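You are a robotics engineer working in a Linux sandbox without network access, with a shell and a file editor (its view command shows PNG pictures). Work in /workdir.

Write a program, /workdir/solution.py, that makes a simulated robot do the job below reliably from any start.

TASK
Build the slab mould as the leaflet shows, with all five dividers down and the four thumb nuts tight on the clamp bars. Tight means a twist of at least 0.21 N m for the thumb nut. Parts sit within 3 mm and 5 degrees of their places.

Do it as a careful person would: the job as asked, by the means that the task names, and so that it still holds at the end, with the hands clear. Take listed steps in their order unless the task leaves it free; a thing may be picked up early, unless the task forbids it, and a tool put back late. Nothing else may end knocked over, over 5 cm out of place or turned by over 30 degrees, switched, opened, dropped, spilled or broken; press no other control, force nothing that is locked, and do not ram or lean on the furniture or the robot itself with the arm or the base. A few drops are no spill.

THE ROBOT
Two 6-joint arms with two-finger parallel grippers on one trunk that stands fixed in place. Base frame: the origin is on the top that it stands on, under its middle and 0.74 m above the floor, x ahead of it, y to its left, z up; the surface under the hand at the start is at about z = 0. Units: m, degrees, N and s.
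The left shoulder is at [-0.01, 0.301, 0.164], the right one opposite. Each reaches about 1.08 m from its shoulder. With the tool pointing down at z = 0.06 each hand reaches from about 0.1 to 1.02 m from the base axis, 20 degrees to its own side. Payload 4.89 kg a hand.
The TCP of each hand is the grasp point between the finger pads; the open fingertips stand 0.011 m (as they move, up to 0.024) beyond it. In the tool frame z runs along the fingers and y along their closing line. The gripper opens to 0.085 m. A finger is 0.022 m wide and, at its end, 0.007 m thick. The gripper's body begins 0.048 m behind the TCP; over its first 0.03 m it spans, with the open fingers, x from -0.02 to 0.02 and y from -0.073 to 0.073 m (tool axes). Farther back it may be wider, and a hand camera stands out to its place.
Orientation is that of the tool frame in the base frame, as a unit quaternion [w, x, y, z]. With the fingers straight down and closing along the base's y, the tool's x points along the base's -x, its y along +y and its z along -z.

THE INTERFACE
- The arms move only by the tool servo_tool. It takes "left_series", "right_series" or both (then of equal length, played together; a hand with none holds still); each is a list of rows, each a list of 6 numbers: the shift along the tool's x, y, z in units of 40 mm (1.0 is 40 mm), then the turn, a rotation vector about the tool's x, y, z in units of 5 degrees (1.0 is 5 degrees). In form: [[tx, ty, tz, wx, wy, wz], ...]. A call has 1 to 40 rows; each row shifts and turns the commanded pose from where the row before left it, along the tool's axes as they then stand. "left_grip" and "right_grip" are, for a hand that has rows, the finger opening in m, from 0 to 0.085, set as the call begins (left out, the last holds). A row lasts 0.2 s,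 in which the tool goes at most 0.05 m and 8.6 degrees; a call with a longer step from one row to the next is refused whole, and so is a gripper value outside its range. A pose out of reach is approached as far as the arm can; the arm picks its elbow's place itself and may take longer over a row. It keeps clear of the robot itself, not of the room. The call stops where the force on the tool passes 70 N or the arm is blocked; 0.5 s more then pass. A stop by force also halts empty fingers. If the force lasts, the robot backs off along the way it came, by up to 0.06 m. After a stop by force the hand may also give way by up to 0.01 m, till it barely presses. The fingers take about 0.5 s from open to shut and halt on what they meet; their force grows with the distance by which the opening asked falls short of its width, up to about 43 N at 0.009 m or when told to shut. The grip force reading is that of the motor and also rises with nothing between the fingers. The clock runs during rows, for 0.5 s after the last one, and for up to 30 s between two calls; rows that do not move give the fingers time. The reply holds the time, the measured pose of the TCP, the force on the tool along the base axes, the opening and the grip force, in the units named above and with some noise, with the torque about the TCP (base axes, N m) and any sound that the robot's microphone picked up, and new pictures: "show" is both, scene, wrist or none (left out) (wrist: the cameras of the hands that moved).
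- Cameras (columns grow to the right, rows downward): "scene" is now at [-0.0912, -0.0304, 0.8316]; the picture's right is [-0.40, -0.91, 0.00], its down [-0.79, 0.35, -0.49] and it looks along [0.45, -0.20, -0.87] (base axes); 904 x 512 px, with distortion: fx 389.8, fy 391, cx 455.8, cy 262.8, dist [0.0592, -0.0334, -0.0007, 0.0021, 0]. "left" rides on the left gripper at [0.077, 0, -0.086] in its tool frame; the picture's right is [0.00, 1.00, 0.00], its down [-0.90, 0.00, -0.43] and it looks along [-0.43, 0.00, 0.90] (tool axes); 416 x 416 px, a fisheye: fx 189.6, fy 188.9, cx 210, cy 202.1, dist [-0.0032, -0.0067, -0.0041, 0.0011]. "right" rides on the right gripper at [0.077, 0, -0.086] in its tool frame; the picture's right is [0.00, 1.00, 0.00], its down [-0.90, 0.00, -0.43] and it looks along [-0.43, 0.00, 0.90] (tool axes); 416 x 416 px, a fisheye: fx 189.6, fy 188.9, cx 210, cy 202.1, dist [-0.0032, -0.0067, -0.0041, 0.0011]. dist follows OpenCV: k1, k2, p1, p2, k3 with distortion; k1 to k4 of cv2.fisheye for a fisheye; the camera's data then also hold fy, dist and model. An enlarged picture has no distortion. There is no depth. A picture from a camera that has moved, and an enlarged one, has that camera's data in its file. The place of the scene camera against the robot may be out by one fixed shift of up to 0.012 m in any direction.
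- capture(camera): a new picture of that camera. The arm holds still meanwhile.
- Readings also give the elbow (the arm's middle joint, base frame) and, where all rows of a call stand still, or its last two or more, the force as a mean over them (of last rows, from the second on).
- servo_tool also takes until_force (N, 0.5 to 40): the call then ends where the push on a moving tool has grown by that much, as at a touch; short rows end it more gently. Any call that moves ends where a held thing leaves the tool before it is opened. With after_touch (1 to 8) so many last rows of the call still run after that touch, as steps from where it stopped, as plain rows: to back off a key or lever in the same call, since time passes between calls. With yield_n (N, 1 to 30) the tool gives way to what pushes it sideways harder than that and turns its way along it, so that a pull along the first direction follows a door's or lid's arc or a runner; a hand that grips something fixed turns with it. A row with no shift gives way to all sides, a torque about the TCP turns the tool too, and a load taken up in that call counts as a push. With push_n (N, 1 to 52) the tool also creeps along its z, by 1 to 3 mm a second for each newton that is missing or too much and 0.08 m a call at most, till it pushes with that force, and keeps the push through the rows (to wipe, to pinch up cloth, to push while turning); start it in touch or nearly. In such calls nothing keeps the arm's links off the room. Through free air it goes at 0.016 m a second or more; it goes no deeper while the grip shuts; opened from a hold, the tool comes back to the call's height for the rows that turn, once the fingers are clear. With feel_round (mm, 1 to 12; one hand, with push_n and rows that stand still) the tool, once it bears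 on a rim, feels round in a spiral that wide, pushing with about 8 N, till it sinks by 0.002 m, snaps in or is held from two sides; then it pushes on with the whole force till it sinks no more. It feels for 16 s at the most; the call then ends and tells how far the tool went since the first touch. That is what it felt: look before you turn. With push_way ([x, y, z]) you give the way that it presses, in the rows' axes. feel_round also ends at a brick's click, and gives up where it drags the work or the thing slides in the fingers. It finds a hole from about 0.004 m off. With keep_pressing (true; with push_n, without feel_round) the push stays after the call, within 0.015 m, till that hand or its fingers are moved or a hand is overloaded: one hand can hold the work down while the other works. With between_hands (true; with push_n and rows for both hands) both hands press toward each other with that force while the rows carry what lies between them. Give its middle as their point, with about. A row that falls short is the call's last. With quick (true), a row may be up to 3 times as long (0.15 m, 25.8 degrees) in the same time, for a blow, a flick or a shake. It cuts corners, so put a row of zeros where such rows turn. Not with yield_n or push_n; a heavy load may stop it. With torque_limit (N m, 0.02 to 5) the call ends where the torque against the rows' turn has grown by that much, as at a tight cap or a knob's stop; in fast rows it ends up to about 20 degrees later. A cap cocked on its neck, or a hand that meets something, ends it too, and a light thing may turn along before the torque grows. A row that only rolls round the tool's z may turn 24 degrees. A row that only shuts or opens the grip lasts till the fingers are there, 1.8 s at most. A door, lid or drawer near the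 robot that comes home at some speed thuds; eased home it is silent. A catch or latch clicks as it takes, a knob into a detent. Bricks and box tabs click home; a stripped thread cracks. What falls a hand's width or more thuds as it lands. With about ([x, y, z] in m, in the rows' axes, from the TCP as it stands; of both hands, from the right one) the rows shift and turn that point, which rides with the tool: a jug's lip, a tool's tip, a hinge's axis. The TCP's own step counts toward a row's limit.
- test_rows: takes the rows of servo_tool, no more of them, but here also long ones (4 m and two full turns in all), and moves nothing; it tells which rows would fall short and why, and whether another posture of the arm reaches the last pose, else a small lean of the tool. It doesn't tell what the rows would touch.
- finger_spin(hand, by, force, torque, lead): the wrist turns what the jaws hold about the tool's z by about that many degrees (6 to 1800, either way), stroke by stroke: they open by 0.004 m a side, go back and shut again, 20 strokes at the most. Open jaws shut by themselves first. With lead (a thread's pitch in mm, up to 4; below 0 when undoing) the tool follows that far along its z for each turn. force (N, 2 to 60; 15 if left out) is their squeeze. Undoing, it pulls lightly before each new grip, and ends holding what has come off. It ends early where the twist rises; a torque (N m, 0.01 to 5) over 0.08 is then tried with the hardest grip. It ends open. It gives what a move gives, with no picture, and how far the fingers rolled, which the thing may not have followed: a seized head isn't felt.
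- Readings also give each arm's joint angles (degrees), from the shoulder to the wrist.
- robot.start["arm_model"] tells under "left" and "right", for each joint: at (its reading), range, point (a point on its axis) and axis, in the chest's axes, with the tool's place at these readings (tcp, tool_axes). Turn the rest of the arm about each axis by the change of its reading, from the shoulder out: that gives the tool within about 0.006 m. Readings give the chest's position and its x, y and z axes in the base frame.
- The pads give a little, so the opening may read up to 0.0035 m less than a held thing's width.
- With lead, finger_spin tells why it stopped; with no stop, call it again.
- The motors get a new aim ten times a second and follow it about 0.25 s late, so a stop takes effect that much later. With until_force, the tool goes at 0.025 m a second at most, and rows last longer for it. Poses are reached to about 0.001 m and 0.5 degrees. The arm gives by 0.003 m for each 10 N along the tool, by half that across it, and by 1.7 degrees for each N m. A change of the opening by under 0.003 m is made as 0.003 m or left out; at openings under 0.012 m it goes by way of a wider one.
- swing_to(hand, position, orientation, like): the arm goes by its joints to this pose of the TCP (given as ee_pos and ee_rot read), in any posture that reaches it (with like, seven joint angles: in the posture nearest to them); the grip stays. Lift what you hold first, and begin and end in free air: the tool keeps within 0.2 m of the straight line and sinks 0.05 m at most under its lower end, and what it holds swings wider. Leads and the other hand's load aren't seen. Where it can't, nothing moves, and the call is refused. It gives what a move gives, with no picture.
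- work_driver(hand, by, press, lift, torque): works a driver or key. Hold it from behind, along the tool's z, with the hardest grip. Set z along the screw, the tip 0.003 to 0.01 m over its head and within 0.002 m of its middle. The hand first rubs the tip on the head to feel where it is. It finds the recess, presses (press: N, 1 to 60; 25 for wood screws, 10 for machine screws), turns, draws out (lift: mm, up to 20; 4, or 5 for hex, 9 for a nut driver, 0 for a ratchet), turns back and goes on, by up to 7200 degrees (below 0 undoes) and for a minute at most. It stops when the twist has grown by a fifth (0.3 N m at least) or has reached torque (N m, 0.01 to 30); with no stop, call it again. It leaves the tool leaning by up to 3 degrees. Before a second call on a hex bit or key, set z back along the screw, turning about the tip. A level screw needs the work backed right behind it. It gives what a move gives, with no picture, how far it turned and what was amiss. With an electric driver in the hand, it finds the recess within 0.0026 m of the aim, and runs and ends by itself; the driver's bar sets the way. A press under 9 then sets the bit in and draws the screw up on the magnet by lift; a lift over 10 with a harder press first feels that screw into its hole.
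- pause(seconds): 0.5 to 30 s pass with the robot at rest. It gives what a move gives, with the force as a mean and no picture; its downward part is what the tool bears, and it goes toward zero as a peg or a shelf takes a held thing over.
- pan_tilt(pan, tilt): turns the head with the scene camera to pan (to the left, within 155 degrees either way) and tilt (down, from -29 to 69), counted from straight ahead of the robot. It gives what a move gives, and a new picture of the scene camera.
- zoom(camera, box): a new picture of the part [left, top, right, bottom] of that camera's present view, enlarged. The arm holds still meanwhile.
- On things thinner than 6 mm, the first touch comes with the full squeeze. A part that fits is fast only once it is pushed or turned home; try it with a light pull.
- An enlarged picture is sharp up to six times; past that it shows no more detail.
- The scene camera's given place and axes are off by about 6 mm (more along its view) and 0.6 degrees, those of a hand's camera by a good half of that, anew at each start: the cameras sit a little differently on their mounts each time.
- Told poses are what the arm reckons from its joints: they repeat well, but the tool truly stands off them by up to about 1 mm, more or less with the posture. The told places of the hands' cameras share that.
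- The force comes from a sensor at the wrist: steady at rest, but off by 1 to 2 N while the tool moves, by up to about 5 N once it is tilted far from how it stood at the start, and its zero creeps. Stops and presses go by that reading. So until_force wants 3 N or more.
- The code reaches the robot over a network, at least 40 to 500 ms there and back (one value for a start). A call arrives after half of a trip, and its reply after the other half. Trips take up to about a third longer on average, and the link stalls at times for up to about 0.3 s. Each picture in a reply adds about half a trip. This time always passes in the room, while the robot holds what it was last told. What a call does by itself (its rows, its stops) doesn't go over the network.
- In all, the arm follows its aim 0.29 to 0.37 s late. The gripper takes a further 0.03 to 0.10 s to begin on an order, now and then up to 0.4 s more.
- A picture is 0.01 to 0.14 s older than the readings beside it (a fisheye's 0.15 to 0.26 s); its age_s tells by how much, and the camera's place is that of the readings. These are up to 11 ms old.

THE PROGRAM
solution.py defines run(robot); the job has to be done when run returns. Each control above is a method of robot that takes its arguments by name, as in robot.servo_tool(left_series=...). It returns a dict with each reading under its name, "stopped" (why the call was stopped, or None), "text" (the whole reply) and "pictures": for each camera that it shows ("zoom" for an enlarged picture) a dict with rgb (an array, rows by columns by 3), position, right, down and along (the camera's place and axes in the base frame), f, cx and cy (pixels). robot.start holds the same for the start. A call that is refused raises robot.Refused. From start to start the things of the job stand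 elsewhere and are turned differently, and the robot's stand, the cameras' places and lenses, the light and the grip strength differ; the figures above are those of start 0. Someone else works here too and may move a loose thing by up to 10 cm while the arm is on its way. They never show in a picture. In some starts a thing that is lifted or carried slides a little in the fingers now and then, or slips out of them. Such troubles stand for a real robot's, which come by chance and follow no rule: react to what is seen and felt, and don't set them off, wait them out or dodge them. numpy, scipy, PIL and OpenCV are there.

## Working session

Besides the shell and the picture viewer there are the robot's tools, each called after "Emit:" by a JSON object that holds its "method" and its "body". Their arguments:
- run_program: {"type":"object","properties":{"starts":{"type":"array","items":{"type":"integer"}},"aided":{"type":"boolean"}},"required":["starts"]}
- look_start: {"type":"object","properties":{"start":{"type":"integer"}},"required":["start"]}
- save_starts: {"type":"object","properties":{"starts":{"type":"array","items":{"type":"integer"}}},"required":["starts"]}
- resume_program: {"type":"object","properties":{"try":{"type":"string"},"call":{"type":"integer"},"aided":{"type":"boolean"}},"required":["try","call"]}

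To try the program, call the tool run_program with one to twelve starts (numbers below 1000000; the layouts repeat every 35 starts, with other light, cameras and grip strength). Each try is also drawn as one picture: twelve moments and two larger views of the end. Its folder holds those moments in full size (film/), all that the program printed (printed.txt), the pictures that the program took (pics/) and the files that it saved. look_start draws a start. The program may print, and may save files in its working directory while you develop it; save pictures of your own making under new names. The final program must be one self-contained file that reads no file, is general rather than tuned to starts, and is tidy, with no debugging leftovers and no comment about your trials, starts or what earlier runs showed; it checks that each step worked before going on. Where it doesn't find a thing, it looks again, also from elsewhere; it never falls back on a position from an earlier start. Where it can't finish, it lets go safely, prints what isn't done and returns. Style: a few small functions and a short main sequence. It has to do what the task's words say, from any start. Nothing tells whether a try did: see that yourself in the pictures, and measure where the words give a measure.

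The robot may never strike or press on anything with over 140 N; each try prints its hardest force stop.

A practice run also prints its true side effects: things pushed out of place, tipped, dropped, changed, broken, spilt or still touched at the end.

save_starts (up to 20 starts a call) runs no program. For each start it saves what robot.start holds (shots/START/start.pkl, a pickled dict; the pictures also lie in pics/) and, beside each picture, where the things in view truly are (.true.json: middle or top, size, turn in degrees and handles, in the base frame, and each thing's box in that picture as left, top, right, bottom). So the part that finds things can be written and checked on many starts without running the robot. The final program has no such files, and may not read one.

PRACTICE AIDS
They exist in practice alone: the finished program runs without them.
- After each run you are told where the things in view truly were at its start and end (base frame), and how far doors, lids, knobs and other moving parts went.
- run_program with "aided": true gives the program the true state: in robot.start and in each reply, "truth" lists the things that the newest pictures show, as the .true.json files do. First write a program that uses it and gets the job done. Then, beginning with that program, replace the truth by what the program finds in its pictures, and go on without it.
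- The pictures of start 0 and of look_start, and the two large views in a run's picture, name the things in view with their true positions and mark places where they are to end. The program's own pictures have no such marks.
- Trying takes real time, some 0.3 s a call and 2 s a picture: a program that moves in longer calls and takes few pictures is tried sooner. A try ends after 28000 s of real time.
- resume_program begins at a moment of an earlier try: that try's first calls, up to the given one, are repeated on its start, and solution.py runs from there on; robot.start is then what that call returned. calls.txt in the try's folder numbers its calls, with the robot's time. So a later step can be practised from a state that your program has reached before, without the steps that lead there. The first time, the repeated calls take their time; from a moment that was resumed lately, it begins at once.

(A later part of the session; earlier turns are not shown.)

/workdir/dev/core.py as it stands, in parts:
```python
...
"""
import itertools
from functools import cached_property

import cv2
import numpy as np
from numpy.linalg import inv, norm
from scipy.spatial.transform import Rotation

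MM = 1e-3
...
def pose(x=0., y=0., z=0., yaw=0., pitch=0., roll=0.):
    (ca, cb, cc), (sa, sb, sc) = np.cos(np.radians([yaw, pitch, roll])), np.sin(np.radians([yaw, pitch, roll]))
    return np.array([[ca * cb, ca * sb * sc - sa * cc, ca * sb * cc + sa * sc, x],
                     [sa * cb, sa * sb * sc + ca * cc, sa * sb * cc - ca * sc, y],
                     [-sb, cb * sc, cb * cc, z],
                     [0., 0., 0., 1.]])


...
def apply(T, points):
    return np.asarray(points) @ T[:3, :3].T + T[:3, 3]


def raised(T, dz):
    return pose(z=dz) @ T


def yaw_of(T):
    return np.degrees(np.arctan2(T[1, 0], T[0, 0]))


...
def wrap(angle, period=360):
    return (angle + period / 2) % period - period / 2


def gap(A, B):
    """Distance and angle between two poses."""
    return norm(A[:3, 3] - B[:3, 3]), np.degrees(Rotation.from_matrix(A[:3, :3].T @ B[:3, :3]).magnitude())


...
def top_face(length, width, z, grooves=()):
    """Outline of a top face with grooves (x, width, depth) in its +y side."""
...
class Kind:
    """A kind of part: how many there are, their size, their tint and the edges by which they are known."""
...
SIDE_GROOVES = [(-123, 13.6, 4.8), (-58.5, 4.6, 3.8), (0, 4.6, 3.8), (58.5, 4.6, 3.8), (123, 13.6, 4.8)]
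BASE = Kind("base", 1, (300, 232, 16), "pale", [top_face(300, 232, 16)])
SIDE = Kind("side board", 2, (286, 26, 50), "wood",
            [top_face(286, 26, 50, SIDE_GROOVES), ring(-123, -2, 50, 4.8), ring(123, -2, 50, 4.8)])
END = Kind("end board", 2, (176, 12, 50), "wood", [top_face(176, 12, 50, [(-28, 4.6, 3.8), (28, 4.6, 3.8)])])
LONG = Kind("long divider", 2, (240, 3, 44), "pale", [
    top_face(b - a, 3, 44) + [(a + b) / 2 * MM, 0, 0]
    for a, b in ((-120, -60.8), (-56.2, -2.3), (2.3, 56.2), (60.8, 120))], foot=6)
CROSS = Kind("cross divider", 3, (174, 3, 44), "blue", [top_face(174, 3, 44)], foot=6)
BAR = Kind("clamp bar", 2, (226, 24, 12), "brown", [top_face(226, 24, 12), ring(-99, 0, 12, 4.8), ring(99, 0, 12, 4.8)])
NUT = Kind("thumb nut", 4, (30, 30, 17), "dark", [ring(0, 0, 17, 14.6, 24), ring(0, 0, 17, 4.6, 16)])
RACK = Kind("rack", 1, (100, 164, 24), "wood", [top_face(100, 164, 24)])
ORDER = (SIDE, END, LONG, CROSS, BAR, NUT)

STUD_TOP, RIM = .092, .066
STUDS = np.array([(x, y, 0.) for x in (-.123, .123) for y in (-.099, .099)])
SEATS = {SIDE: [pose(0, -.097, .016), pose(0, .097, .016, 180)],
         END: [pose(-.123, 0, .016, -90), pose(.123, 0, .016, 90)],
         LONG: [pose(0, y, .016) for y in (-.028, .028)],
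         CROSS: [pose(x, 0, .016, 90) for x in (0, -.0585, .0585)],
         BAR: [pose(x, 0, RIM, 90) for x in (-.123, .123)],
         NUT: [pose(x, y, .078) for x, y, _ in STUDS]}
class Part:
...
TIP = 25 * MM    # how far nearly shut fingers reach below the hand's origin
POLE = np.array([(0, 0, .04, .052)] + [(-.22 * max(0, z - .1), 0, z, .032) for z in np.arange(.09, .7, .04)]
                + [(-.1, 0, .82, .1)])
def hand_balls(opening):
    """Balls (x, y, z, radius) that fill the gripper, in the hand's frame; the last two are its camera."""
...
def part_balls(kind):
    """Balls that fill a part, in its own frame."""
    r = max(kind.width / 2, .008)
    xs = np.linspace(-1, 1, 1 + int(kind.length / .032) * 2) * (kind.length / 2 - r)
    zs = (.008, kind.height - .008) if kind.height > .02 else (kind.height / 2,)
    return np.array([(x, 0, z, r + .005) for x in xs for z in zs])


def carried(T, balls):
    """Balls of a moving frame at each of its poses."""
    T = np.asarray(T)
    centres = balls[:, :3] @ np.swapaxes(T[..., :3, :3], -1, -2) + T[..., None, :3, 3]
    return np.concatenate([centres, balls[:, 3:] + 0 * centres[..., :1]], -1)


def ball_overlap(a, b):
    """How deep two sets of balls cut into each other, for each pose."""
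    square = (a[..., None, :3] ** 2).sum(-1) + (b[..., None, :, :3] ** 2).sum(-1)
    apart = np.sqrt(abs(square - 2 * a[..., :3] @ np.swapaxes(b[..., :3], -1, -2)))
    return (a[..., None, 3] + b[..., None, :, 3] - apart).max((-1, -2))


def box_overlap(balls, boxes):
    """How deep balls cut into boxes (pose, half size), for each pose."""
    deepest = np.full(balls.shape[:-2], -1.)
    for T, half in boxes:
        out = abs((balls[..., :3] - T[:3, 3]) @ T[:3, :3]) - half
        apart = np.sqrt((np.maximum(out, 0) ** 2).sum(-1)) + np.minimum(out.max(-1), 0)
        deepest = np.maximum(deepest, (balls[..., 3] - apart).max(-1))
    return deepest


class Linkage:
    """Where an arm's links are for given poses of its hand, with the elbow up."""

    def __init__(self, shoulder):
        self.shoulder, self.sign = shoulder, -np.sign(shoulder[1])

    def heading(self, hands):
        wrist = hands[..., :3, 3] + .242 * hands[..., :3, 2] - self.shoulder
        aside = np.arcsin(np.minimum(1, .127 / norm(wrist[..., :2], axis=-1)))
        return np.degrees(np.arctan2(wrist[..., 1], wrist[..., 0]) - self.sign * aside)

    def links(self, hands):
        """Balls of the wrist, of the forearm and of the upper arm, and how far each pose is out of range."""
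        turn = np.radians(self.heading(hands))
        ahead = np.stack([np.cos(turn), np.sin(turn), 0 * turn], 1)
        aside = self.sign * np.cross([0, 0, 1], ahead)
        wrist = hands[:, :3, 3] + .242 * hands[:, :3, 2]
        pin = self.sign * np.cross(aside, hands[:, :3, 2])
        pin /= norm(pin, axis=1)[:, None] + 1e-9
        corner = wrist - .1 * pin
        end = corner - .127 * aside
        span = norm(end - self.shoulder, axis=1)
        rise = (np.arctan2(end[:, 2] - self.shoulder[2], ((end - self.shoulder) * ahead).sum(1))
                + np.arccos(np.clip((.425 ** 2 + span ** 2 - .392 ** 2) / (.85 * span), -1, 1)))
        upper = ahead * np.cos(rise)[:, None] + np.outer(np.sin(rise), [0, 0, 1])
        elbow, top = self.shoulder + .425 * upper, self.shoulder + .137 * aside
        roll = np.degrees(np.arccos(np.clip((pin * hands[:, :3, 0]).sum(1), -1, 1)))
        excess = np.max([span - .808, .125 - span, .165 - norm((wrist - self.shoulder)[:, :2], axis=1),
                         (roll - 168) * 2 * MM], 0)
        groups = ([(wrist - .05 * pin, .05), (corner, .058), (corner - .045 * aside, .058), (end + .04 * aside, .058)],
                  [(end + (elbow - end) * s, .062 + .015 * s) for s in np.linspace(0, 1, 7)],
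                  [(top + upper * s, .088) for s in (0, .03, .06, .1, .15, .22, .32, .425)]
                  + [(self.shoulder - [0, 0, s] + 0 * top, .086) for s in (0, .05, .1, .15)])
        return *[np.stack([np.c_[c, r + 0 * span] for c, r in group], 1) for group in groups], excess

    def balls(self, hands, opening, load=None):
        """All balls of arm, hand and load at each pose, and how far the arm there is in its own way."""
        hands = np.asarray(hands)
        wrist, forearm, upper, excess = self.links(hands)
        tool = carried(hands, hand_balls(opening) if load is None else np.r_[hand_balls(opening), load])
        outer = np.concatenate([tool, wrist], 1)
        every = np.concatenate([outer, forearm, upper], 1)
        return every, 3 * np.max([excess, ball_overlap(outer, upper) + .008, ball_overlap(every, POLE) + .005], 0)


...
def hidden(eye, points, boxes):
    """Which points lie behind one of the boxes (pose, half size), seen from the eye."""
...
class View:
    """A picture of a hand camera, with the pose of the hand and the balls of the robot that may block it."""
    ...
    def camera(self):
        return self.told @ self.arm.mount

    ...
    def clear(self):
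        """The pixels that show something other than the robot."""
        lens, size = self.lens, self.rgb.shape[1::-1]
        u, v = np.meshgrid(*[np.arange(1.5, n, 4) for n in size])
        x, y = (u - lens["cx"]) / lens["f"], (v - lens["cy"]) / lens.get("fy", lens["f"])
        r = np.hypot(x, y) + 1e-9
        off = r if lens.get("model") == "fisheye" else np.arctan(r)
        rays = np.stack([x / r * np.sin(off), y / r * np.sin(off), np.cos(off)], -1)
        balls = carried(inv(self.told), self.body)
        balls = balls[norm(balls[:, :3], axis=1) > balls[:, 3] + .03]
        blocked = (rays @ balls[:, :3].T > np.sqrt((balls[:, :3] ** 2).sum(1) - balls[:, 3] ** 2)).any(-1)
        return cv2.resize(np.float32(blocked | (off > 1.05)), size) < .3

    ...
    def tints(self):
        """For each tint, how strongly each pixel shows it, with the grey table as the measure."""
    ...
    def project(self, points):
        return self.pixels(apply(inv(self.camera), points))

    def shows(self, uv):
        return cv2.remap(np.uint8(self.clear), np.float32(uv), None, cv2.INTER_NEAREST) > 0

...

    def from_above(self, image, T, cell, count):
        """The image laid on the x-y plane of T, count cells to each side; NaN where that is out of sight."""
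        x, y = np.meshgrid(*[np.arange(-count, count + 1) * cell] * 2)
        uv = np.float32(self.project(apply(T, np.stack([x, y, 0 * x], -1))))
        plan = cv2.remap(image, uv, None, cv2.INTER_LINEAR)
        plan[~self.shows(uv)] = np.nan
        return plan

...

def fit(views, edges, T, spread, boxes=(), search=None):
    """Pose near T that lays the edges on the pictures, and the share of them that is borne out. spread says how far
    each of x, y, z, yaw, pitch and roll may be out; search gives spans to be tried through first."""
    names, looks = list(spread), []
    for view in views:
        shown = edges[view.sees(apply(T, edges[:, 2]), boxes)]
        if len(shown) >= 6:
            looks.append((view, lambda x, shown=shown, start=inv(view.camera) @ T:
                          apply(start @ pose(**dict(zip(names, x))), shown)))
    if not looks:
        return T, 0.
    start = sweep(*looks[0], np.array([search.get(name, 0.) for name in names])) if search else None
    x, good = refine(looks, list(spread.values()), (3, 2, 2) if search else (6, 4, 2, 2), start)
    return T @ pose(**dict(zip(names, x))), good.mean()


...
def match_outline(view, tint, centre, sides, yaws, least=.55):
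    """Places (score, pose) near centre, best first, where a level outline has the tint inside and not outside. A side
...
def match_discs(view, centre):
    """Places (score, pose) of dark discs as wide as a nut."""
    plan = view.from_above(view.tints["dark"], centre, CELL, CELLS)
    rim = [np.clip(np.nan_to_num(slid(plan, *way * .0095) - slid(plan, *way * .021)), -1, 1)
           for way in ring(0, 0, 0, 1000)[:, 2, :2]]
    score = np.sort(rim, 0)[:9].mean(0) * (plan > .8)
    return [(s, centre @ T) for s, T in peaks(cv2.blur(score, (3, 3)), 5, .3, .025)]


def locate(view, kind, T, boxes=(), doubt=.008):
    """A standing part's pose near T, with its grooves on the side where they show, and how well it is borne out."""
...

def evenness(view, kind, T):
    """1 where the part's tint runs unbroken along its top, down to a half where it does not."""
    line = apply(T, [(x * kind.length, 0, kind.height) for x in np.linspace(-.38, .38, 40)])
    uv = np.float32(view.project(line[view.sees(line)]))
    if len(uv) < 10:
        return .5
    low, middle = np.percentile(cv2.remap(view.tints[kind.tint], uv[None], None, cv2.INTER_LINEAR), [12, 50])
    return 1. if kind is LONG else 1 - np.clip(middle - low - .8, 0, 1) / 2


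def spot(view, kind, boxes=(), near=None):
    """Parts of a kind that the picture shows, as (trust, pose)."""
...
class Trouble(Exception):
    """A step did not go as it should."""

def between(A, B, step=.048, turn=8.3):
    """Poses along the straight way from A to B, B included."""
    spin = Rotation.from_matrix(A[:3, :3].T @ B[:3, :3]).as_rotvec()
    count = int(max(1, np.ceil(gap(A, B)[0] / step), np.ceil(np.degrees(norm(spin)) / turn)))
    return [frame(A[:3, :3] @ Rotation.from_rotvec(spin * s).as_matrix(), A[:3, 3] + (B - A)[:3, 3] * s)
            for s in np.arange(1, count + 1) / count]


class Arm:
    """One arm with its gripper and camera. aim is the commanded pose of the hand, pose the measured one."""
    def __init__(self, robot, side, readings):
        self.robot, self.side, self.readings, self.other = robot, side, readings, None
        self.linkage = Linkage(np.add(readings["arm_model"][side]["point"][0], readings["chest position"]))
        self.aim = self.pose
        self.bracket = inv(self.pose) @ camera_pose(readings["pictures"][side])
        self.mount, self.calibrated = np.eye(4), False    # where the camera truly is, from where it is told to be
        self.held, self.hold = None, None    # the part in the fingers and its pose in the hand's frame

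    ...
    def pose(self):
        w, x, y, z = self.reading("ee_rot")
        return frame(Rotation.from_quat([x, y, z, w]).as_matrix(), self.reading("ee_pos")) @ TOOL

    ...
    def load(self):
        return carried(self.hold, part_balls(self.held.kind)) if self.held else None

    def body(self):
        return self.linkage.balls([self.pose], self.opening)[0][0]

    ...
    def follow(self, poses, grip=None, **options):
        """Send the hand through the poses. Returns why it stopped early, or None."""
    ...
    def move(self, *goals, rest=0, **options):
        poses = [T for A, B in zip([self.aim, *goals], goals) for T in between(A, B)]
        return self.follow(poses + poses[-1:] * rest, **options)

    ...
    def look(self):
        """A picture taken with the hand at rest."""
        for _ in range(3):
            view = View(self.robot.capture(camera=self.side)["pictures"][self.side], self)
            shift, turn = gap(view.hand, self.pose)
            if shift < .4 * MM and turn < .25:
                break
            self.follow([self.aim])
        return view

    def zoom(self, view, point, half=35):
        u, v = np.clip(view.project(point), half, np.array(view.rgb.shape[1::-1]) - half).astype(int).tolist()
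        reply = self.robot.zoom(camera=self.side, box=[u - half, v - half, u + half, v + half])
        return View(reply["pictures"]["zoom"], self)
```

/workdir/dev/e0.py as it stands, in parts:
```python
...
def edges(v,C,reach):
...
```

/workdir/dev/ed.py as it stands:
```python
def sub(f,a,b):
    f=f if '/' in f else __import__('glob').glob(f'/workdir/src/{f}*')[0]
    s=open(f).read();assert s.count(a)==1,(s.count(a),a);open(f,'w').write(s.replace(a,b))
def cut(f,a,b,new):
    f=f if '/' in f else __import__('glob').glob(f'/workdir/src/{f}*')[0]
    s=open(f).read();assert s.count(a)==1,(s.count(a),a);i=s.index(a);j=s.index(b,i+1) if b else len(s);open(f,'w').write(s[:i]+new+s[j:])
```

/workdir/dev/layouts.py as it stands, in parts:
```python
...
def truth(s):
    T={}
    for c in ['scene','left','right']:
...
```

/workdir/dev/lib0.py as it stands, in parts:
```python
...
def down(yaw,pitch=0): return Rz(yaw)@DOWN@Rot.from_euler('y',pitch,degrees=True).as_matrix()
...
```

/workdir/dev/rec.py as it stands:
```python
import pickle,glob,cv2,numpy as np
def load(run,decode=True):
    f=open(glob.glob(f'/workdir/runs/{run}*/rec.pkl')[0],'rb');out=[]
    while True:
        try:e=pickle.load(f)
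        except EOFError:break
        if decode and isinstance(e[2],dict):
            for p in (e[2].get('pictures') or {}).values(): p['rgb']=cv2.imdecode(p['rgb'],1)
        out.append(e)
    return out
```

View /workdir/dev/m.jpg

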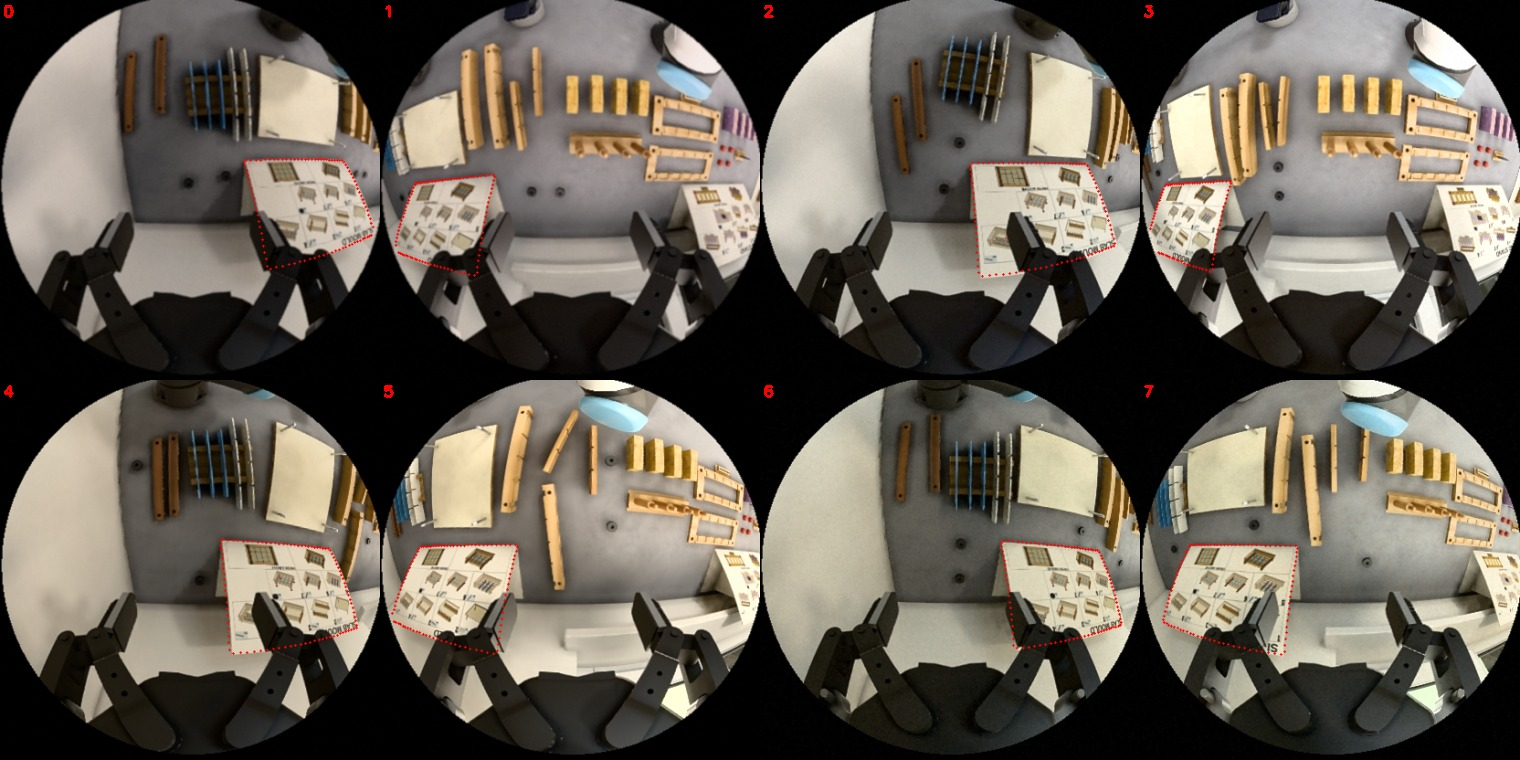

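```bash
cd /workdir && for r in 013_start0 013_start14 014_start22; do ls runs/$r; grep -h -o "torque[^,]*,\|stopped.\{0,160\}" runs/$r/calls.txt | sort | uniq -c | head -5; done; grep -h -i "twist" runs/01[34]*/*.txt | cut -c1-420 | head -6; python3 - <<'E'
import sys;sys.path.insert(0,'dev')
from rec import load
S=set()
for r in('015','016'):
    for n,k,x in load(r,False):
        if isinstance(x,dict) and x.get('stopped'): S.add(x['stopped'][:230])
print(*S,sep='\n')
E
```

```text
calls.txt
film
film.png
o.txt
pics
printed.txt
solution.py
calls.txt
film
film.png
o.txt
pics
printed.txt
solution.py
calls.txt
film
film.png
log.pkl
o.txt
pics
printed.txt
solution.py
stopped in row 3 (right hand): it sank and bears again, or is held from two sides; the commanded pose is now the measured one
stopped in row 2 (right hand): the force on the tool changed by as much as was asked; the commanded pose now lies on the row's line, as far along as the tool got
stopped in row 2 (right hand): the force on the tool passed its limit at 70 N (the readings are from after the stop); the commanded pose is now the measured one
stopped in row 17 (right hand): the force on the tool passed its limit at 70 N (the readings are from after the stop); the commanded pose is now the measured one
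stopped in row 1 (right hand): the force on the tool changed by as much as was asked; the commanded pose now lies on the row's line, as far along as the tool got
the twist at the wrist rose to the torque asked for
stopped in row 1 (left hand): the force on the tool changed by as much as was asked; the commanded pose now lies on the row's line, as far along as the tool got
```

```bash
cd /workdir && grep -n "NUT\|thumb" runs/015_start7/o.txt | head; sed -n '/thumb nut/,$p' runs/015_start7/o.txt | sed "s/'stops so far.*//" | cut -c1-330 | head -34; python3 - <<'E'
import sys;sys.path.insert(0,'dev')
from rec import load
R=load('015',False)
x=[x for n,k,x in R if n=='finger_spin'][-1]
print({k:v for k,v in x.items() if not k.startswith(('left','truth','text'))})
E
```

```text
464:===== thumb nut [ 535. -387.    0.   80.    0.    0.]
544:===== thumb nut [ 493. -470.    0.  -22.    0.    0.]
572:     thumb nut [-0.  0.  0. -0.  0.  0.] 0.0
===== thumb nut [ 535. -387.    0.   80.    0.    0.]
   # 347 t491 R 13 {'right_grip': 0.06} 535.0 -388.8 116.2 (-0.1 0.0 1.4) F [0.2, 0.7, 0.6] M [-0.08, 0.05, -0.01] w60.0  {
seen [-0.08  0.33  0.   -0.    0.    0.  ] 0.925 0.925
   # 349 t493 R 2 {'right_grip': 0.044} 535.7 -386.5 61.0 (-0.1 0.1 1.4) F [-0.1, 0.4, 0.7] M [-0.07, 0.0, 0.01] w43.9  {
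   # 350 t495 R 1 {'until_force': 6} 534.9 -386.4 31.1 (-0.1 0.0 1.4) F [0.3, 0.5, 1.3] M [-0.07, 0.07, -0.01] w43.9  {
   # 352 t497 R 1 {'right_grip': 0.0} 534.9 -386.4 31.2 (-0.1 0.0 1.4) F [0.5, 0.6, 1.4] M [-0.08, 0.09, -0.01] w29.3  {
expect [  0.02  -1.02 -31.18   0.11   0.    -1.38]
inhand [  1.2    0.07 -31.77  -0.     0.25   0.  ] 0.97
   # 354 t501 R 12  409.0 -283.1 136.4 (-0.1 0.0 1.4) F [-0.2, 0.7, 0.8] M [-0.08, -0.01, 0.02] w29.3  {
inhand [  0.82   0.69 -32.16   0.     1.18   0.  ] 0.89
  flat [  0.31   0.75 -31.18  -0.     0.    -0.  ] 0.92
base [-1.43 -0.    0.    0.06  0.    0.  ] 1.0
err [ 0.7  -2.25  7.24 -0.17  0.    1.38]
   # 356 t503 R 2  408.5 -279.2 128.9 (-0.1 -0.2 -0.2) F [0.4, 0.5, 0.5] M [-0.05, 0.08, 0.02] w29.3  {
inhand [  1.3    0.5  -32.56  -0.     1.5   -0.  ] 0.91
  flat [  0.61   0.62 -31.18  -0.     0.    -0.  ] 0.91
base [-0.04  0.    0.   -0.01  0.    0.  ] 1.0
     side board [0. 0. 0. 0. 0. 0.] 0.0
     end board [ 0. -0.  0. -0.  0.  0.] 0.0
     clamp bar [0.16 0.2  1.69 0.21 0.   0.  ] 0.67
     side board [-0.09 -0.51 -1.8   0.29  0.    0.  ] 0.43
     end board [ 0.  0.  0. -0.  0.  0.] 0.0
     clamp bar [-0.66  0.97 -0.84 -0.45  0.    0.  ] 0.42
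     long divider [-0.62  0.03 -1.89 -0.51  0.    0.  ] 0.55
     long divider [ 0.88 -2.22  1.94  0.31  0.    0.  ] 0.32
     cross divider [-0.    0.33  1.1   0.2   0.    0.  ] 0.15
     cross divider [-0.45 -0.09  0.07  0.1   0.    0.  ] 0.22
     cross divider [-0.01  0.47  0.89  0.73  0.    0.  ] 0.28
err [ 0.64  0.62 -0.28 -0.17 -0.23 -0.23]
   # 358 t505 R 1 {'until_force': 4} 408.2 -279.2 122.0 (-0.1 -0.2 -0.2) F [-0.2, 0.3, 0.6] M [-0.03, -0.01, -0.02] w29.3 stopped in row 1 (right hand): the force on the tool changed by as much as was asked; the commanded pose now lies on the row's line, as far along as the tool got {
   # 360 t512 R 3 {'push_n': 8, 'feel_round': 3} 407.9 -280.8 116.0 (0.5 -0.2 0.3) F [-2.3, -1.6, 1.2] M [-0.15, 0.05, 0.0] w29.3 stopped in row 3 (right hand): it sank and bears again, or is held from two sides; the commanded pose is now the measured one {'the right tool went since the first touch': [-0.0004, -0.0016, -0.0005],
   # 362 t578 R 0 {'by': 1800, 'lead': 1.25, 'torque': 0.26} 406.9 -281.4 112.3 (-149.7 0.2 0.2) F [0.8, 0.5, -0.1] M [-0.09, 0.12, -0.01] w43.9  {
time_s: 578.1
left_ee_pos: [0.4184, 0.1037, 0.4918]
{'stopped': None, 'time_s': 896.6, 'right_ee_pos': [0.2047, -0.2685, 0.1189], 'right_ee_rot': [0.001, -0.459, 0.889, -0.003], 'right_wrist_force': [-0.9, 0.3, 0.5], 'right_mean force': [-0.91, 0.57, 0.54], 'right_moment': [-0.01, -0.12, 0.0], 'right_gripper_width': 0.0424, 'right_finger_force': 0.1, 'right_joint angles': [7.1, -49.3, 0.0, 151.2, 102.1, 90.4, -47.6], 'right_elbow': [-0.261, -0.453, 0.441], 'chest position': [-0.0, -0.0001, 0.1641], 'chest axes': [[1.0, 0.0, 0.0], [0.0, 1.0, 0.0], [0.0, 0.0, 1.0]], 'head pan, tilt': [-11.9, 61.9], 'stops so far': '2, the hardest at 70 N', 'fingers rolled': 410.0, 'strokes': 7, 'pictures':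 {}}
```

```bash
cd /workdir && python3 - <<'E'
import sys;sys.path.insert(0,'dev')
from ed import *
cut('25','def evenness',None,'''def spot(view, kind, boxes=(), foot=None):
    """Standing parts of a kind that the picture shows, as (trust, pose)."""
    foot, eye = kind.foot if foot is None else foot, view.told[:3, 3]
    if kind is NUT:
        matches = match_discs(view, pose(.38, eye[1], foot + .6 * kind.height))
    else:
        x, y = kind.length / 2, max(kind.width / 2, .004)
        sides = [side for s in (-1, 1) for side in ((0, -s * y, 1, s, kind.length, .35), (-s * x, 0, 0, s, kind.width, .15))]
        matches = match_outline(view, kind.tint, pose(.38, eye[1], foot + kind.height), sides, np.arange(-90, 90, 2.5))
    found = []
    for score, T in [m for m in matches if not hidden(eye, m[1][None, :3, 3], boxes)[0]][:6]:
        T, share = locate(view, kind, raised(T, foot - T[2, 3]), boxes, .002 if kind is NUT else .008)
        steepness = (eye[2] - foot) / norm(eye - T[:3, 3])
        found.append((score * share * steepness ** .5, T))
    return found


def sightings(views, kind, boxes=(), foot=None):
    """Poses at which the pictures show a part of the kind, the surest first. A second picture adds to the trust."""
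    groups = []
    for trust, T in sorted((found for view in views for found in spot(view, kind, boxes, foot)), key=lambda f: -f[0]):
        for first, trusts in groups:
            if gap(first, T)[0] < .015:
                trusts.append(trust)
                break
        else:
            groups.append((T, [trust]))
    return [T for T, trusts in sorted(groups, key=lambda g: -g[1][0] - .3 * sum(g[1][1:2])) if trusts[0] > .45]


def find_room(views, base):
    """Boxes for the leaflet that stands behind the base and for the walls at the table's far and right edges."""
    def best(x, y, sides, yaws, likely):
        found = [(score, T) for view in views if likely(view.told @ pose())
                 or True for score, T in match_outline(view, "pale", pose(x, view.told[1, 3] + y), sides, yaws, .7) if likely(T)]
        return [T for _, T in sorted(found, key=lambda f: -f[0])[:1]]

    front = [(0, 0, 0, 1, .42, .6), (.016, -.2125, 1, 1, .03, .2), (.016, .2125, 1, -1, .03, .2)]
    leaflet = best(.5, 0, front, np.arange(-12, 13), lambda T: .1 < (T - base)[0, 3] and gap(T, base)[0] < .36)
    far = best(.6, 0, [(0, 0, 0, 1, .25, 1)], [0], lambda T: T[0, 3] > .64)
    right = best(.35, -.3, [(0, 0, 1, -1, .5, 1)], [0], lambda T: (T - base)[1, 3] < -.4)
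    leaves = [(pose(.075, 0, .13, pitch=30), .15), (pose(.17, 0, .13, pitch=-8.7), .132)]
    return ([(T @ leaf, np.array([.004, .218, half])) for T in leaflet for leaf, half in leaves]
            + [(pose(T[0, 3] + .5), np.array([.53, 2, 2])) for T in far]
            + [(pose(0, T[1, 3] - .5), np.array([2, .495, 2])) for T in right])


''')
sub('25','''for view in views if likely(view.told @ pose())
                 or True for score, T in match_outline(view, "pale", pose(x, view.told[1, 3] + y), sides, yaws, .7) if likely(T)]''','''for view in views
                 for score, T in match_outline(view, "pale", pose(x, view.told[1, 3] + y), sides, yaws, .7) if likely(T)]''')
sub('25','(3, 3)), 5, .3, .025)','(3, 3)), 8, .3, .025)')
E
cd dev && cat > d0.py <<'E'
from core import *
import pickle,time
from layouts import truth
np.set_printoptions(precision=3,suppress=True,linewidth=170)
K={'slab mould base':BASE,'side board':SIDE,'end board':END,'long divider':LONG,'cross divider':CROSS,'clamp bar':BAR,'thumb nut':NUT}
for s in (3,9,16,22,25,26):
    L,S=pickle.load(open(f'../runs/011_start{s}/log.pkl','rb'));rd=dict(S)
    A,B=Arm(None,'right',rd),Arm(None,'left',rd);A.other=B;rd['left_ee_pos']=[.3,.6,.38]
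    V=[]
    for l in L:
        if l['box'] is None: rd['right_ee_pos']=l['pos'];V.append(View(l['pic'],A))
    t0=time.time();base=sightings(V,BASE)[0];room=find_room(V,base);print('==',s,[(b[0][:2,3],round(yaw_of(b[0]))) for b in room])
    for name,k in K.items():
        T=[t for t in truth(s) if t['name']==name];o=[]
        for P in sightings(V,k,room[:2])[:k.count+1]:
            d=[norm(P[:2,3]-t['centre'][:2]) for t in T];j=np.argmin(d)
            o.append('%d'%(d[j]*1e3)+('f' if k in(SIDE,END) and abs(wrap(yaw_of(P)-T[j]['yaw']))>90 else ''))
        print(name[:5],*o,end=' | ')
    print(round(time.time()-t0))
E
cat ../src/[123]* > core.py; python3 d0.py | sed 's/array//g'
```

```text
== 3 [(([ 0.532, -0.004]), 4), (([0.627, 0.002]), 4), (([1.192, 0.   ]), 0), (([ 0.   , -1.043]), 0)]
slab  3 | side  5 4 316f | end b 4 6f 188f | long  3 3 60 | cross 2 3 3 | clamp 0 0 582 | thumb 3 4 2 287 153 | 8
== 9 [(([ 0.58 , -0.326]), 3), (([ 0.675, -0.321]), 3), (([1.242, 0.   ]), 0), (([ 0.   , -1.393]), 0)]
slab  5 95 | side  4 4 543 | end b 4 5 211 | long  6 6 56 | cross 3 1 1 23 | clamp 4 4 605 | thumb 5 3 4 4 297 | 12
== 16 [(([ 0.593, -0.403]), 2), (([ 0.688, -0.4  ]), 2), (([1.238, 0.   ]), 0), (([ 0.   , -1.391]), 0)]
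slab  4 | side  5 3 551 | end b 4 3 175 | long  6 5 447 | cross 4 2 5 | clamp 5 4 602 | thumb 6 4 6 6 262 | 12
== 22 [(([ 0.6  , -0.101]), -2), (([ 0.695, -0.104]), -2), (([1.242, 0.   ]), 0), (([ 0.   , -1.091]), 0)]
slab  2 | side  0 1 56 | end b 2 1 208 | long  0 4 371 | cross 1 2 1 | clamp 1 2 553 | thumb 2 1 1 174 262 | 9
== 25 [(([ 0.599, -0.045]), -3), (([ 0.694, -0.05 ]), -3), (([1.236, 0.   ]), 0), (([ 0.  , -1.09]), 0)]
slab  2 | side  4 2 301 | end b 3 211 7 | long  2 2 381 | cross 2 0 5 | clamp 4 5 568 | thumb 3 2 5 6 265 | 9
== 26 [(([ 0.547, -0.495]), 0), (([ 0.642, -0.495]), 0), (([1.194, 0.   ]), 0), (([ 0.   , -1.485]), 0)]
slab  7 | side  4 540f 548f | end b 5 8 141f | long  5 7 199 | cross 8 5 3 | clamp 6 | thumb 7 5 3 3 63 | 12
```

```bash
cd /workdir && python3 - <<'E'
import sys;sys.path.insert(0,'dev')
from ed import *
sub('10','import itertools\nfrom functools import cached_property\n','import itertools\nfrom collections import namedtuple\nfrom functools import cached_property\n')
sub('10','from scipy.spatial.transform','from scipy.ndimage import distance_transform_edt\nfrom scipy.optimize import linear_sum_assignment\nfrom scipy.spatial.transform')
sub('10','''[top_face(300, 232, 16)])''','''
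            [top_face(300, 232, 16)])'''.strip())
sub('10','''RACK = Kind("rack", 1, (100, 164, 24), "wood", [top_face(100, 164, 24)])\n''','')
cut('15','def box_overlap','class Linkage','''def box_overlap(balls, boxes):
    """How deep balls cut into boxes (pose, half size), for each pose."""
    deepest = np.full(len(balls), -1.)
    low, high = (balls[..., :3] - balls[..., 3:]).min(0), (balls[..., :3] + balls[..., 3:]).max(0)
    for T, half in boxes:
        extent = abs(T[:3, :3]) @ half + .05
        near = balls[:, ((low < T[:3, 3] + extent) & (high > T[:3, 3] - extent)).all(1)]
        out = abs((near[..., :3] - T[:3, 3]) @ T[:3, :3]) - half
        apart = np.sqrt((np.maximum(out, 0) ** 2).sum(-1)) + np.minimum(out.max(-1), 0)
        deepest = np.maximum(deepest, (near[..., 3] - apart).max(-1, initial=-1))
    return deepest


''')
cut('15','    def balls(self',None,'''    def balls(self, hands, opening, load=NO_LOAD):
        """The balls of load, hand and arm at each pose, and how far the arm there is in its own way."""
        hands = np.asarray(hands)
        wrist, forearm, upper, excess = self.links(hands)
        outer = np.concatenate([carried(hands, np.r_[load, hand_balls(opening)]), wrist], 1)
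        every = np.concatenate([outer, forearm, upper], 1)
        return every, np.max([excess, ball_overlap(outer, upper) + .008, ball_overlap(outer, self.column) + .008,
                              ball_overlap(every, POLE) + .005], 0)


''')
sub('15','''for s in (0, .03, .06, .1, .15, .22, .32, .425)]
                  + [(self.shoulder - [0, 0, s] + 0 * top, .086) for s in (0, .05, .1, .15)])''','''for s in (0, .03, .06, .1, .15, .22, .32, .425)])''')
sub('15','''-np.sign(shoulder[1])
''','''-np.sign(shoulder[1])
        self.column = np.array([(*shoulder - [0, 0, drop], .086) for drop in (0, .05, .1, .15)])
''')
sub('15','''    def links(self''','''    def twist(self, hands):
        """How far the hand is turned against the arm."""
        return wrap(np.degrees(np.arctan2(hands[..., 1, 0], hands[..., 0, 0])) - self.heading(hands))

    def links(self''')
sub('15','POLE = np','NO_LOAD = np.empty((0, 4))\nPOLE = np')
sub('30','if self.held else None','if self.held else NO_LOAD')
sub('30','''return self.linkage.balls([self.pose], self.opening)[0][0]''','''return np.r_[self.linkage.balls([self.pose], self.opening)[0][0], self.linkage.column]''')
sub('30','''self.mount, self.calibrated = np.eye(4), False    #''','''self.mount = np.eye(4)    #''')
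sub('30','''            self.follow([self.aim])
        return view
''','''            self.follow([self.aim])
        shift, turn = gap(view.hand, self.aim)
        if shift > 1.5 * MM or turn > .6:
            self.aim = view.hand
        return view
''')
E
cat > src/35_bench.py <<'E'
# ---------------------------------------------------------------- what is known of the table

VOXEL, GRID_CORNER, GRID_SHAPE = .01, np.array([-.1, -1.1, .005]), (90, 200, 30)


def clutter_distance(views, boxes):
    """For each voxel over the table, how far it is from coloured things other than the boxes."""
    index = np.indices(GRID_SHAPE[:2] + (14,)).reshape(3, -1).T
    for view in views:
        index = index[view.sample(view.tints["coloured"], GRID_CORNER + index * VOXEL) != 0]
    points, votes = GRID_CORNER + index * VOXEL, 0
    for view in views:
        eye = view.camera[:3, 3]
        known = hidden(eye, 2 * points - eye, [(T, half + .012) for T, half in boxes])
        votes = votes + (view.sample(view.tints["coloured"], points) == 1) * ~known
    free = np.ones(GRID_SHAPE, bool)
    free[tuple(index[votes >= 3].T)] = free[-1, -1, 0] = False
    return distance_transform_edt(free) * VOXEL


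class Bench:
    """The arms, the base, the parts, the walls and whatever else is in the way."""

    def __init__(self, robot):
        self.readings = dict(robot.start)
        left, right = self.arms = [Arm(robot, side, self.readings) for side in ("left", "right")]
        left.other, right.other = right, left
        self.base, self.parts, self.room, self.clutter = None, [], [], np.ones(GRID_SHAPE)
        self.rack = {}       # for each divider, the piece of the rack that it stood in
        self.bumps = []      # boxes for unseen things that the fingers have met
        self.mistakes = []   # places where a closer look showed no part

    def loose(self, kind=None):
        return [part for part in self.parts if part.seat is None and kind in (None, part.kind)]

    def built(self, kind=None):
        return [part for part in self.parts if part.seat is not None and kind in (None, part.kind)]

    def open_slots(self, kind):
        return [slot for slot in range(kind.count) if slot not in [part.slot for part in self.built(kind)]]

    def move_base(self, T):
        self.base.pose = T
        for part in self.built():
            part.pose = T @ part.seat

    def put(self, part, T):
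        part.pose = T
        if part.kind.foot:
            self.rack[part] = T @ pose(z=.012 - part.kind.foot), np.array([.05, .0165, .012])

    def surroundings(self, *but):
        """Boxes of everything but the mould, held parts and the parts named."""
        but = [*but, *(arm.held for arm in self.arms)]
        return [part.box for part in self.loose() if part not in but] + self.room + [*self.rack.values()]

    def boxes(self, *but):
        if not self.base:
            return []
        studs = [(self.base.pose @ pose(x, y, STUD_TOP / 2), np.array([.004, .004, STUD_TOP / 2])) for x, y, _ in STUDS]
        return self.surroundings(*but) + studs + [part.box for part in [self.base] + self.built() if part not in but]

    def overlap(self, balls, boxes):
        """How deep balls cut into the boxes or into the clutter, for each pose."""
        index = np.clip(np.round((balls[..., :3] - GRID_CORNER) / VOXEL).astype(int), 0, np.array(GRID_SHAPE) - 1)
        clutter = balls[..., 3] + VOXEL - self.clutter[tuple(np.moveaxis(index, -1, 0))]
        return np.maximum(box_overlap(balls, boxes + self.bumps) + MM, clutter.max(-1))

    def vacant(self, kind, T, *but):
        """Whether a part could stand there, with all else where it is."""
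        return box_overlap(carried([T], part_balls(kind) * [1, 1, 1, 0]), [
            (S, half + .004) for S, half in self.room + [p.box for p in [self.base] + self.parts if p not in but]])[0] < 0

    def take_stock(self, views):
        """Find all loose parts anew."""
        self.parts = self.built() + [arm.held for arm in self.arms if arm.held]
        self.bumps, self.rack = [], {part: box for part, box in self.rack.items() if part in self.parts}
        for kind in (SIDE, LONG, CROSS, BAR, END, NUT):
            found = sightings(views, kind, self.boxes() if kind is NUT else self.room)
            for T in sorted(found, key=lambda T: sum(gap(T, wrong)[0] < .02 for wrong in self.mistakes)):
                if sum(part.kind is kind for part in self.parts) < kind.count and self.vacant(kind, T):
                    self.parts.append(Part(kind, T))
                    self.put(self.parts[-1], T)
        self.clutter = clutter_distance(views, self.boxes())

    def confirm(self, view, part, doubt=.006):
        """Measure a loose part where it is thought to be. Returns whether it is there."""
        T, share = locate(view, part.kind, part.pose, self.boxes(part), doubt)
        if share > .8:
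            self.put(part, T)
        return share > .8

    def track(self, view, part):
        """Find a loose part that may have been moved. Returns whether it was found."""
        found = [T for trust, T in spot(view, part.kind, self.room)
                 if trust > .6 and gap(T, part.pose)[0] < .16
                 and all(gap(T, other.pose)[0] > .012 for other in self.parts if other is not part)
                 and self.vacant(part.kind, T, *self.loose())]
        if found:
            T = min(found, key=lambda T: gap(T, part.pose)[0])
            turned = part.kind not in (SIDE, END) and gap(T, part.pose)[1] > 90
            self.put(part, T @ pose(yaw=180 * turned))
        return bool(found) and self.confirm(view, part, .002)

    def refresh(self, view, target):
        """Bring a part and its neighbours up to date from a close picture. Returns whether the part is there."""
        for part in self.loose():
            points = apply(part.pose, part.kind.edges[:, 2])
            if part is not target and gap(part.pose, view.told)[0] < .27 and view.sees(points, self.boxes(part)).mean() > .7:
                self.confirm(view, part) or self.track(view, part)
        return self.track(view, target)

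    def measure_mould(self, view, boxes=(), doubt=0.):
        """Measure where the mould stands, then each board on it. Returns the share of its edges that is borne out."""
        edges = np.concatenate([BASE.edges] + [apply(part.seat, part.kind.edges) for part in self.built()])
        T, share = fit([view], edges, self.base.pose, dict(x=.005, y=.005, yaw=2), self.boxes() + list(boxes),
                       dict(x=doubt, y=doubt, yaw=300 * doubt) if doubt else None)
        if share > .7:
            self.move_base(T)
            for part in self.built(SIDE) + self.built(END) + self.built(LONG):
                S, good = fit([view], part.kind.edges, part.pose, dict(x=.0005, y=.0005, yaw=.25),
                              self.boxes(part) + list(boxes), reaches=(2, 2))
                if good > .7:
                    part.pose, part.seat = S, inv(T) @ S
        return share

    def track_mould(self, view, boxes=()):
        """Find the mould, which may have been moved. Returns whether it was found."""
        before = self.base.pose
        if self.measure_mould(view, boxes) > .8 or self.measure_mould(view, boxes, .012) > .75:
            return True
        guesses = [T for _, T in spot(view, BASE)] + [
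            T @ inv(part.seat) for part in self.built(SIDE) for _, T in spot(view, SIDE, foot=BASE.height)]
        for T in guesses:
            self.move_base(T @ pose(yaw=180 * (gap(T, before)[1] > 90)))
            if gap(T, before)[0] < .2 and self.measure_mould(view, boxes, .004) > .8:
                return True
        self.move_base(before)
        return False


E
cat > src/40_plan.py <<'E'
# ---------------------------------------------------------------- ways through the air

TOO_RISKY = 3.    # a cost of 1 stands for touching, and each further 1 for a millimetre of overlap
CRUISE = .125     # the height at which a hand or its load passes over the things on the table
HIGH = .38        # the height of a hand that looks over the table or waits


def price(depth, margin):
    return np.clip(1 + depth / margin, 0, 1) + np.maximum(depth, 0) / MM


def risk(bench, arm, hands, opening, load=NO_LOAD, part=None, margin=.005, others=None):
    """The cost of each pose of a hand. With a part named, that part and the load may touch things."""
    balls, own = arm.linkage.balls(hands, opening, load)
    others = arm.other.linkage.column if others is None else others
    things = bench.overlap(balls[:, len(load) if part else 0:], bench.boxes(part))
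    return np.maximum(price(things, margin), price(3 * np.maximum(own, ball_overlap(balls, others) + .008), .075))


def around(arm, radius, bearing, z, yaw, pitch=0., roll=0.):
    """A hand's pose, given from the arm's column."""
    x, y, _ = arm.linkage.shoulder
    return pose(x + radius * np.cos(np.radians(bearing)), y + radius * np.sin(np.radians(bearing)), z, yaw, pitch, roll)


def polar(arm, T):
    """The arguments of around for a pose, with the yaw unwound as the wrist has it."""
    x, y, _ = T[:3, 3] - arm.linkage.shoulder
    _, pitch, roll = Rotation.from_matrix(T[:3, :3]).as_euler("ZYX", degrees=True)
    yaw = arm.linkage.heading(T) + arm.linkage.twist(T)
    return np.array([np.hypot(x, y), np.degrees(np.arctan2(y, x)), T[2, 3], yaw, pitch, roll])


def ways(arm, start, goal, height):
    """Ways from start to goal, the plainest first: up, round the arm's column, down."""
    a, b = polar(arm, start), polar(arm, goal)
    for extra, radius, early in itertools.product((0, .08, .2, .35), (None, .36, .5, .28), (None, 1, 0)):
        stops = np.array([a, a, a, a, b, b, b, b])
        stops[1:7, 2] = np.maximum(stops[1:7, 2], height + extra)
        if radius:
            stops[2:6, 0] = radius
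        if early is not None:
            stops[3:5, 3:] = (b if early else a)[3:]
        way = []
        for p, q in zip(stops, stops[1:]):
            out, turn, up = (q - p)[:3]
            count = int(np.ceil(max(norm([out, np.radians(turn) * max(p[0], q[0]), up]) / .047, norm((q - p)[3:]) / 8)))
            way += [around(arm, *p + (q - p) * (i + 1) / count) for i in range(count)]
        yield way or [goal]


def route(bench, arm, start, goal, opening, load=NO_LOAD, others=None):
    """The safest way from start to goal, as (cost, poses)."""
    hang = max([TIP] + [T[2, 3] - z + r - .005 for T in (start, goal) for *_, z, r in carried(T, load)])
    first, last = risk(bench, arm, [start, goal], opening, load, margin=.025, others=others)
    best = np.inf, np.inf, None
    for way in ways(arm, start, goal, CRUISE + hang):
        dense = [T for A, B in zip([start, *way], way) for T in between(A, B, .025, 9)]
        costs = risk(bench, arm, dense, opening, load, margin=.025, others=others)
        score = costs.max() + .3 * costs.mean() + .004 * len(way)
        if score < best[0]:
            best = score, costs.max(), way
        if costs.max() < max(first, last, .2) + .1:
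            break
    return max(last, best[1] - max(0, first - 1)), best[2]


def stand_aside(bench, arm, swept):
    """Move the idle arm out of the space (balls) that the other one needs."""
    swept = swept[np.unique(np.round(swept / .02), axis=0, return_index=True)[1]]
    spots = np.array([arm.aim] + [around(arm, radius, bearing, z, bearing - 20 * arm.linkage.sign)
                                  for radius in (.3, .42) for bearing in range(-100, 101, 10) for z in (HIGH, .62)])
    crowding = price(ball_overlap(arm.linkage.balls(spots, arm.opening, arm.load)[0], swept) + .008, .04)
    costs = crowding + risk(bench, arm, spots, arm.opening, arm.load, margin=.03) + norm(
        spots[:, :3, 3] - arm.aim[:3, 3], axis=1) / 2
    if crowding[0] < .2:
        return
    for i in np.argsort(costs)[:30]:
        if i == 0:
            break
        cost, way = route(bench, arm, arm.aim, spots[i], arm.opening, arm.load, arm.other.body())
        if cost < TOO_RISKY:
            travel(arm, way)
            break


def travel(arm, way, **options):
    stop = arm.move(*way, **options)
    if stop:
        raise Trouble(f"the {arm.side} arm was stopped on its way ({stop})")


def go(bench, arm, goal, then=(), grip=None):
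    """Take a hand to a pose in free air, with the other arm clear of that and of the poses that follow."""
    opening = max(arm.opening, grip or 0)
    cost, way = route(bench, arm, arm.aim, goal, opening, arm.load)
    if cost < TOO_RISKY:
        stand_aside(bench, arm.other, arm.linkage.balls([*way, *then], opening, arm.load)[0].reshape(-1, 4))
        cost, way = route(bench, arm, arm.aim, goal, opening, arm.load, arm.other.body())
    if cost >= TOO_RISKY:
        raise NoWay(f"the {arm.side} arm has no free way")
    travel(arm, way, rest=2, grip=grip)


# ---------------------------------------------------------------- choosing grips

LOOK = .085    # how far above its grip a hand looks at a part
Grip = namedtuple("Grip", "cost arm part hand opening hold")    # hand: its pose in the part's frame; hold: the reverse
Plan = namedtuple("Plan", "cost grip slot turn opening")


def holds(kind, wide):
    """Ways to hold a part, as (cost, pose of the hand in the part's frame); leaning ones only in a wide search."""
    if kind is NUT:
        return [(0, pose(z=TIP + .004))]
    offsets = [x for x in (0, .029, -.029, .056, -.056, .075, -.075) if abs(x) < (.3 + .05 * wide) * kind.length]
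    return [(abs(x) / .05 + abs(pitch - 3) / 25, pose(x, 0, z, flip, pitch) @ pose(z=TIP - .008))
            for x in offsets for flip in (0, 180) for pitch in ((0, 12, -12, 24, -24, 36, -36) if wide else (0,))
            for z in [max(kind.height - .014, .0105) + abs(pitch) * .1 * MM]]


def site_costs(bench, arm, part, hands, lifts, load=None):
    """Cost and finger opening for each pose of a hand that takes or leaves a part and rises by the lifts."""
    hands, width = np.array(hands), part.kind.width
    openings = np.array([width + .014] + [width + .007] * (width > .01))
    low = np.array([risk(bench, arm, hands, opening, part=part) + .4 * i for i, opening in enumerate(openings)])
    above = [risk(bench, arm, raised(hands, lift), openings[-1], NO_LOAD if load is None else load, part) for lift in lifts]
    return np.max([low.min(0), *above], 0) + abs(arm.linkage.twist(hands)) / 400, openings[low.argmin(0)]


def grips(bench, arm, part, options, wide):
    """The best grip on a part for each way to hold it."""
    spins = range(0, 360, 15) if part.kind is NUT else (0,)
    leans = [(abs(roll) / 8, spin, pose(z=.005 - TIP + abs(roll) * .25 * MM, roll=roll) @ pose(z=TIP - .005))
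             for spin in spins for roll in ((0, 6, -6, 12, -12) if wide and part.kind in (BAR, NUT) else (0,))]
    hands = np.array([[pose(yaw=spin) @ G @ lean for _, spin, lean in leans] for _, G in options])
    costs, openings = [a.reshape(hands.shape[:2])
                       for a in site_costs(bench, arm, part, part.pose @ hands.reshape(-1, 4, 4), (.025, LOOK))]
    costs += np.add.outer([cost for cost, _ in options], [cost for cost, *_ in leans])
    return [Grip(costs[i, j], arm, part, hands[i, j], openings[i, j], inv(options[i][1]))
            for i, j in enumerate(costs.argmin(1))]


def lifting_cost(bench, grip, T):
    """The cost of moving a gripped part straight between a pose and the cruising height."""
    hands = [raised(T @ inv(grip.hold), lift) for lift in np.linspace(0, CRUISE - T[2, 3], 4)]
    load = carried(grip.hold, part_balls(grip.part.kind))
    return risk(bench, grip.arm, hands, grip.part.kind.width, load, grip.part).max()


def plans(bench, arm, parts, slots, wide):
    """For each part and slot, the ways in which an arm can take the one to the other."""
    kind = parts[0].kind
    options = holds(kind, wide)
    turns = {SIDE: (0,), END: (0,), NUT: range(0, 360, 20)}.get(kind, (0, 180))
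    takes = {part: grips(bench, arm, part, options, wide) for part in parts}
    for slot in slots:
        ends = [(i, turn) for i in range(len(options)) for turn in turns]
        seat = bench.base.pose @ SEATS[kind][slot]
        costs, openings = site_costs(bench, arm, Part(kind, seat),
                                     [seat @ pose(yaw=turn) @ options[i][1] for i, turn in ends], (.025, LOOK))
        for part, ((i, turn), cost, opening) in itertools.product(parts, zip(ends, costs, openings)):
            distance = gap(arm.aim, part.pose)[0] + gap(part.pose, seat)[0]
            yield Plan(takes[part][i].cost + cost + distance / 3, takes[part][i], slot, turn, opening)


def checked(bench, plan):
    """The plan with the cost of lifting and lowering the part added."""
    grip = plan.grip
    seat = bench.base.pose @ SEATS[grip.part.kind][plan.slot] @ pose(yaw=plan.turn)
    return plan._replace(cost=plan.cost + max(0, *[lifting_cost(bench, grip, T) - .5 for T in (grip.part.pose, seat)]))


def best_plan(bench, parts, slots, arms):
    """The next part to build in, chosen so that the other parts of its kind can follow."""
    for wide in (False, True):
        best = {}
        for plan in sorted((plan for arm in arms for plan in plans(bench, arm, parts, slots, wide)), key=lambda p: p.cost):
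            known = best.get((plan.grip.part, plan.slot))
            if not known or plan.cost < min(known.cost, 20):
                best[plan.grip.part, plan.slot] = min(checked(bench, plan), known or plan._replace(cost=np.inf),
                                                      key=lambda p: p.cost)
        table = [[min(best[part, slot].cost, 20 + best[part, slot].cost / 1e3) for slot in slots] for part in parts]
        chosen = [best[parts[i], slots[j]] for i, j in zip(*linear_sum_assignment(table))]
        if max(plan.cost for plan in chosen) < 2:
            break
    return min(chosen, key=lambda plan: plan.cost)


E
python3 - <<'E'
import sys;sys.path.insert(0,'/workdir/dev')
from ed import *
sub('30','''def between''','''class NoWay(Trouble):
    """An arm cannot get where it is needed."""


def between''')
sub('20','boxes=(), search=None):','boxes=(), search=None, reaches=(6, 4, 2, 2)):')
sub('20','if search else (6, 4, 2, 2), start','if search else reaches, start')
cut('20','    def shows(self','    def from_above','''    def sample(self, image, points):
        """The image's values where it shows the points; NaN where those are out of sight."""
        u, v = np.clip(np.round(self.project(points)), 0, np.array(self.rgb.shape[1::-1]) - 1).astype(int).T
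        return np.where(self.clear[v, u], image[v, u], np.nan)

    def sees(self, points, boxes=()):
        return (self.sample(self.clear, points) == 1) & ~hidden(self.camera[:3, 3], points, boxes)

''')
sub('20','plan[~self.shows(uv)] = np.nan','plan[cv2.remap(np.uint8(self.clear), uv, None, cv2.INTER_NEAREST) == 0] = np.nan')
sub('20','return cv2.resize(np.float32(blocked | (off > 1.05)), size) < .3','return np.pad(cv2.resize(np.float32(blocked | (off > 1.05)), size)[2:-2, 2:-2] < .3, 2)')
E
```

```text
(no output)
```

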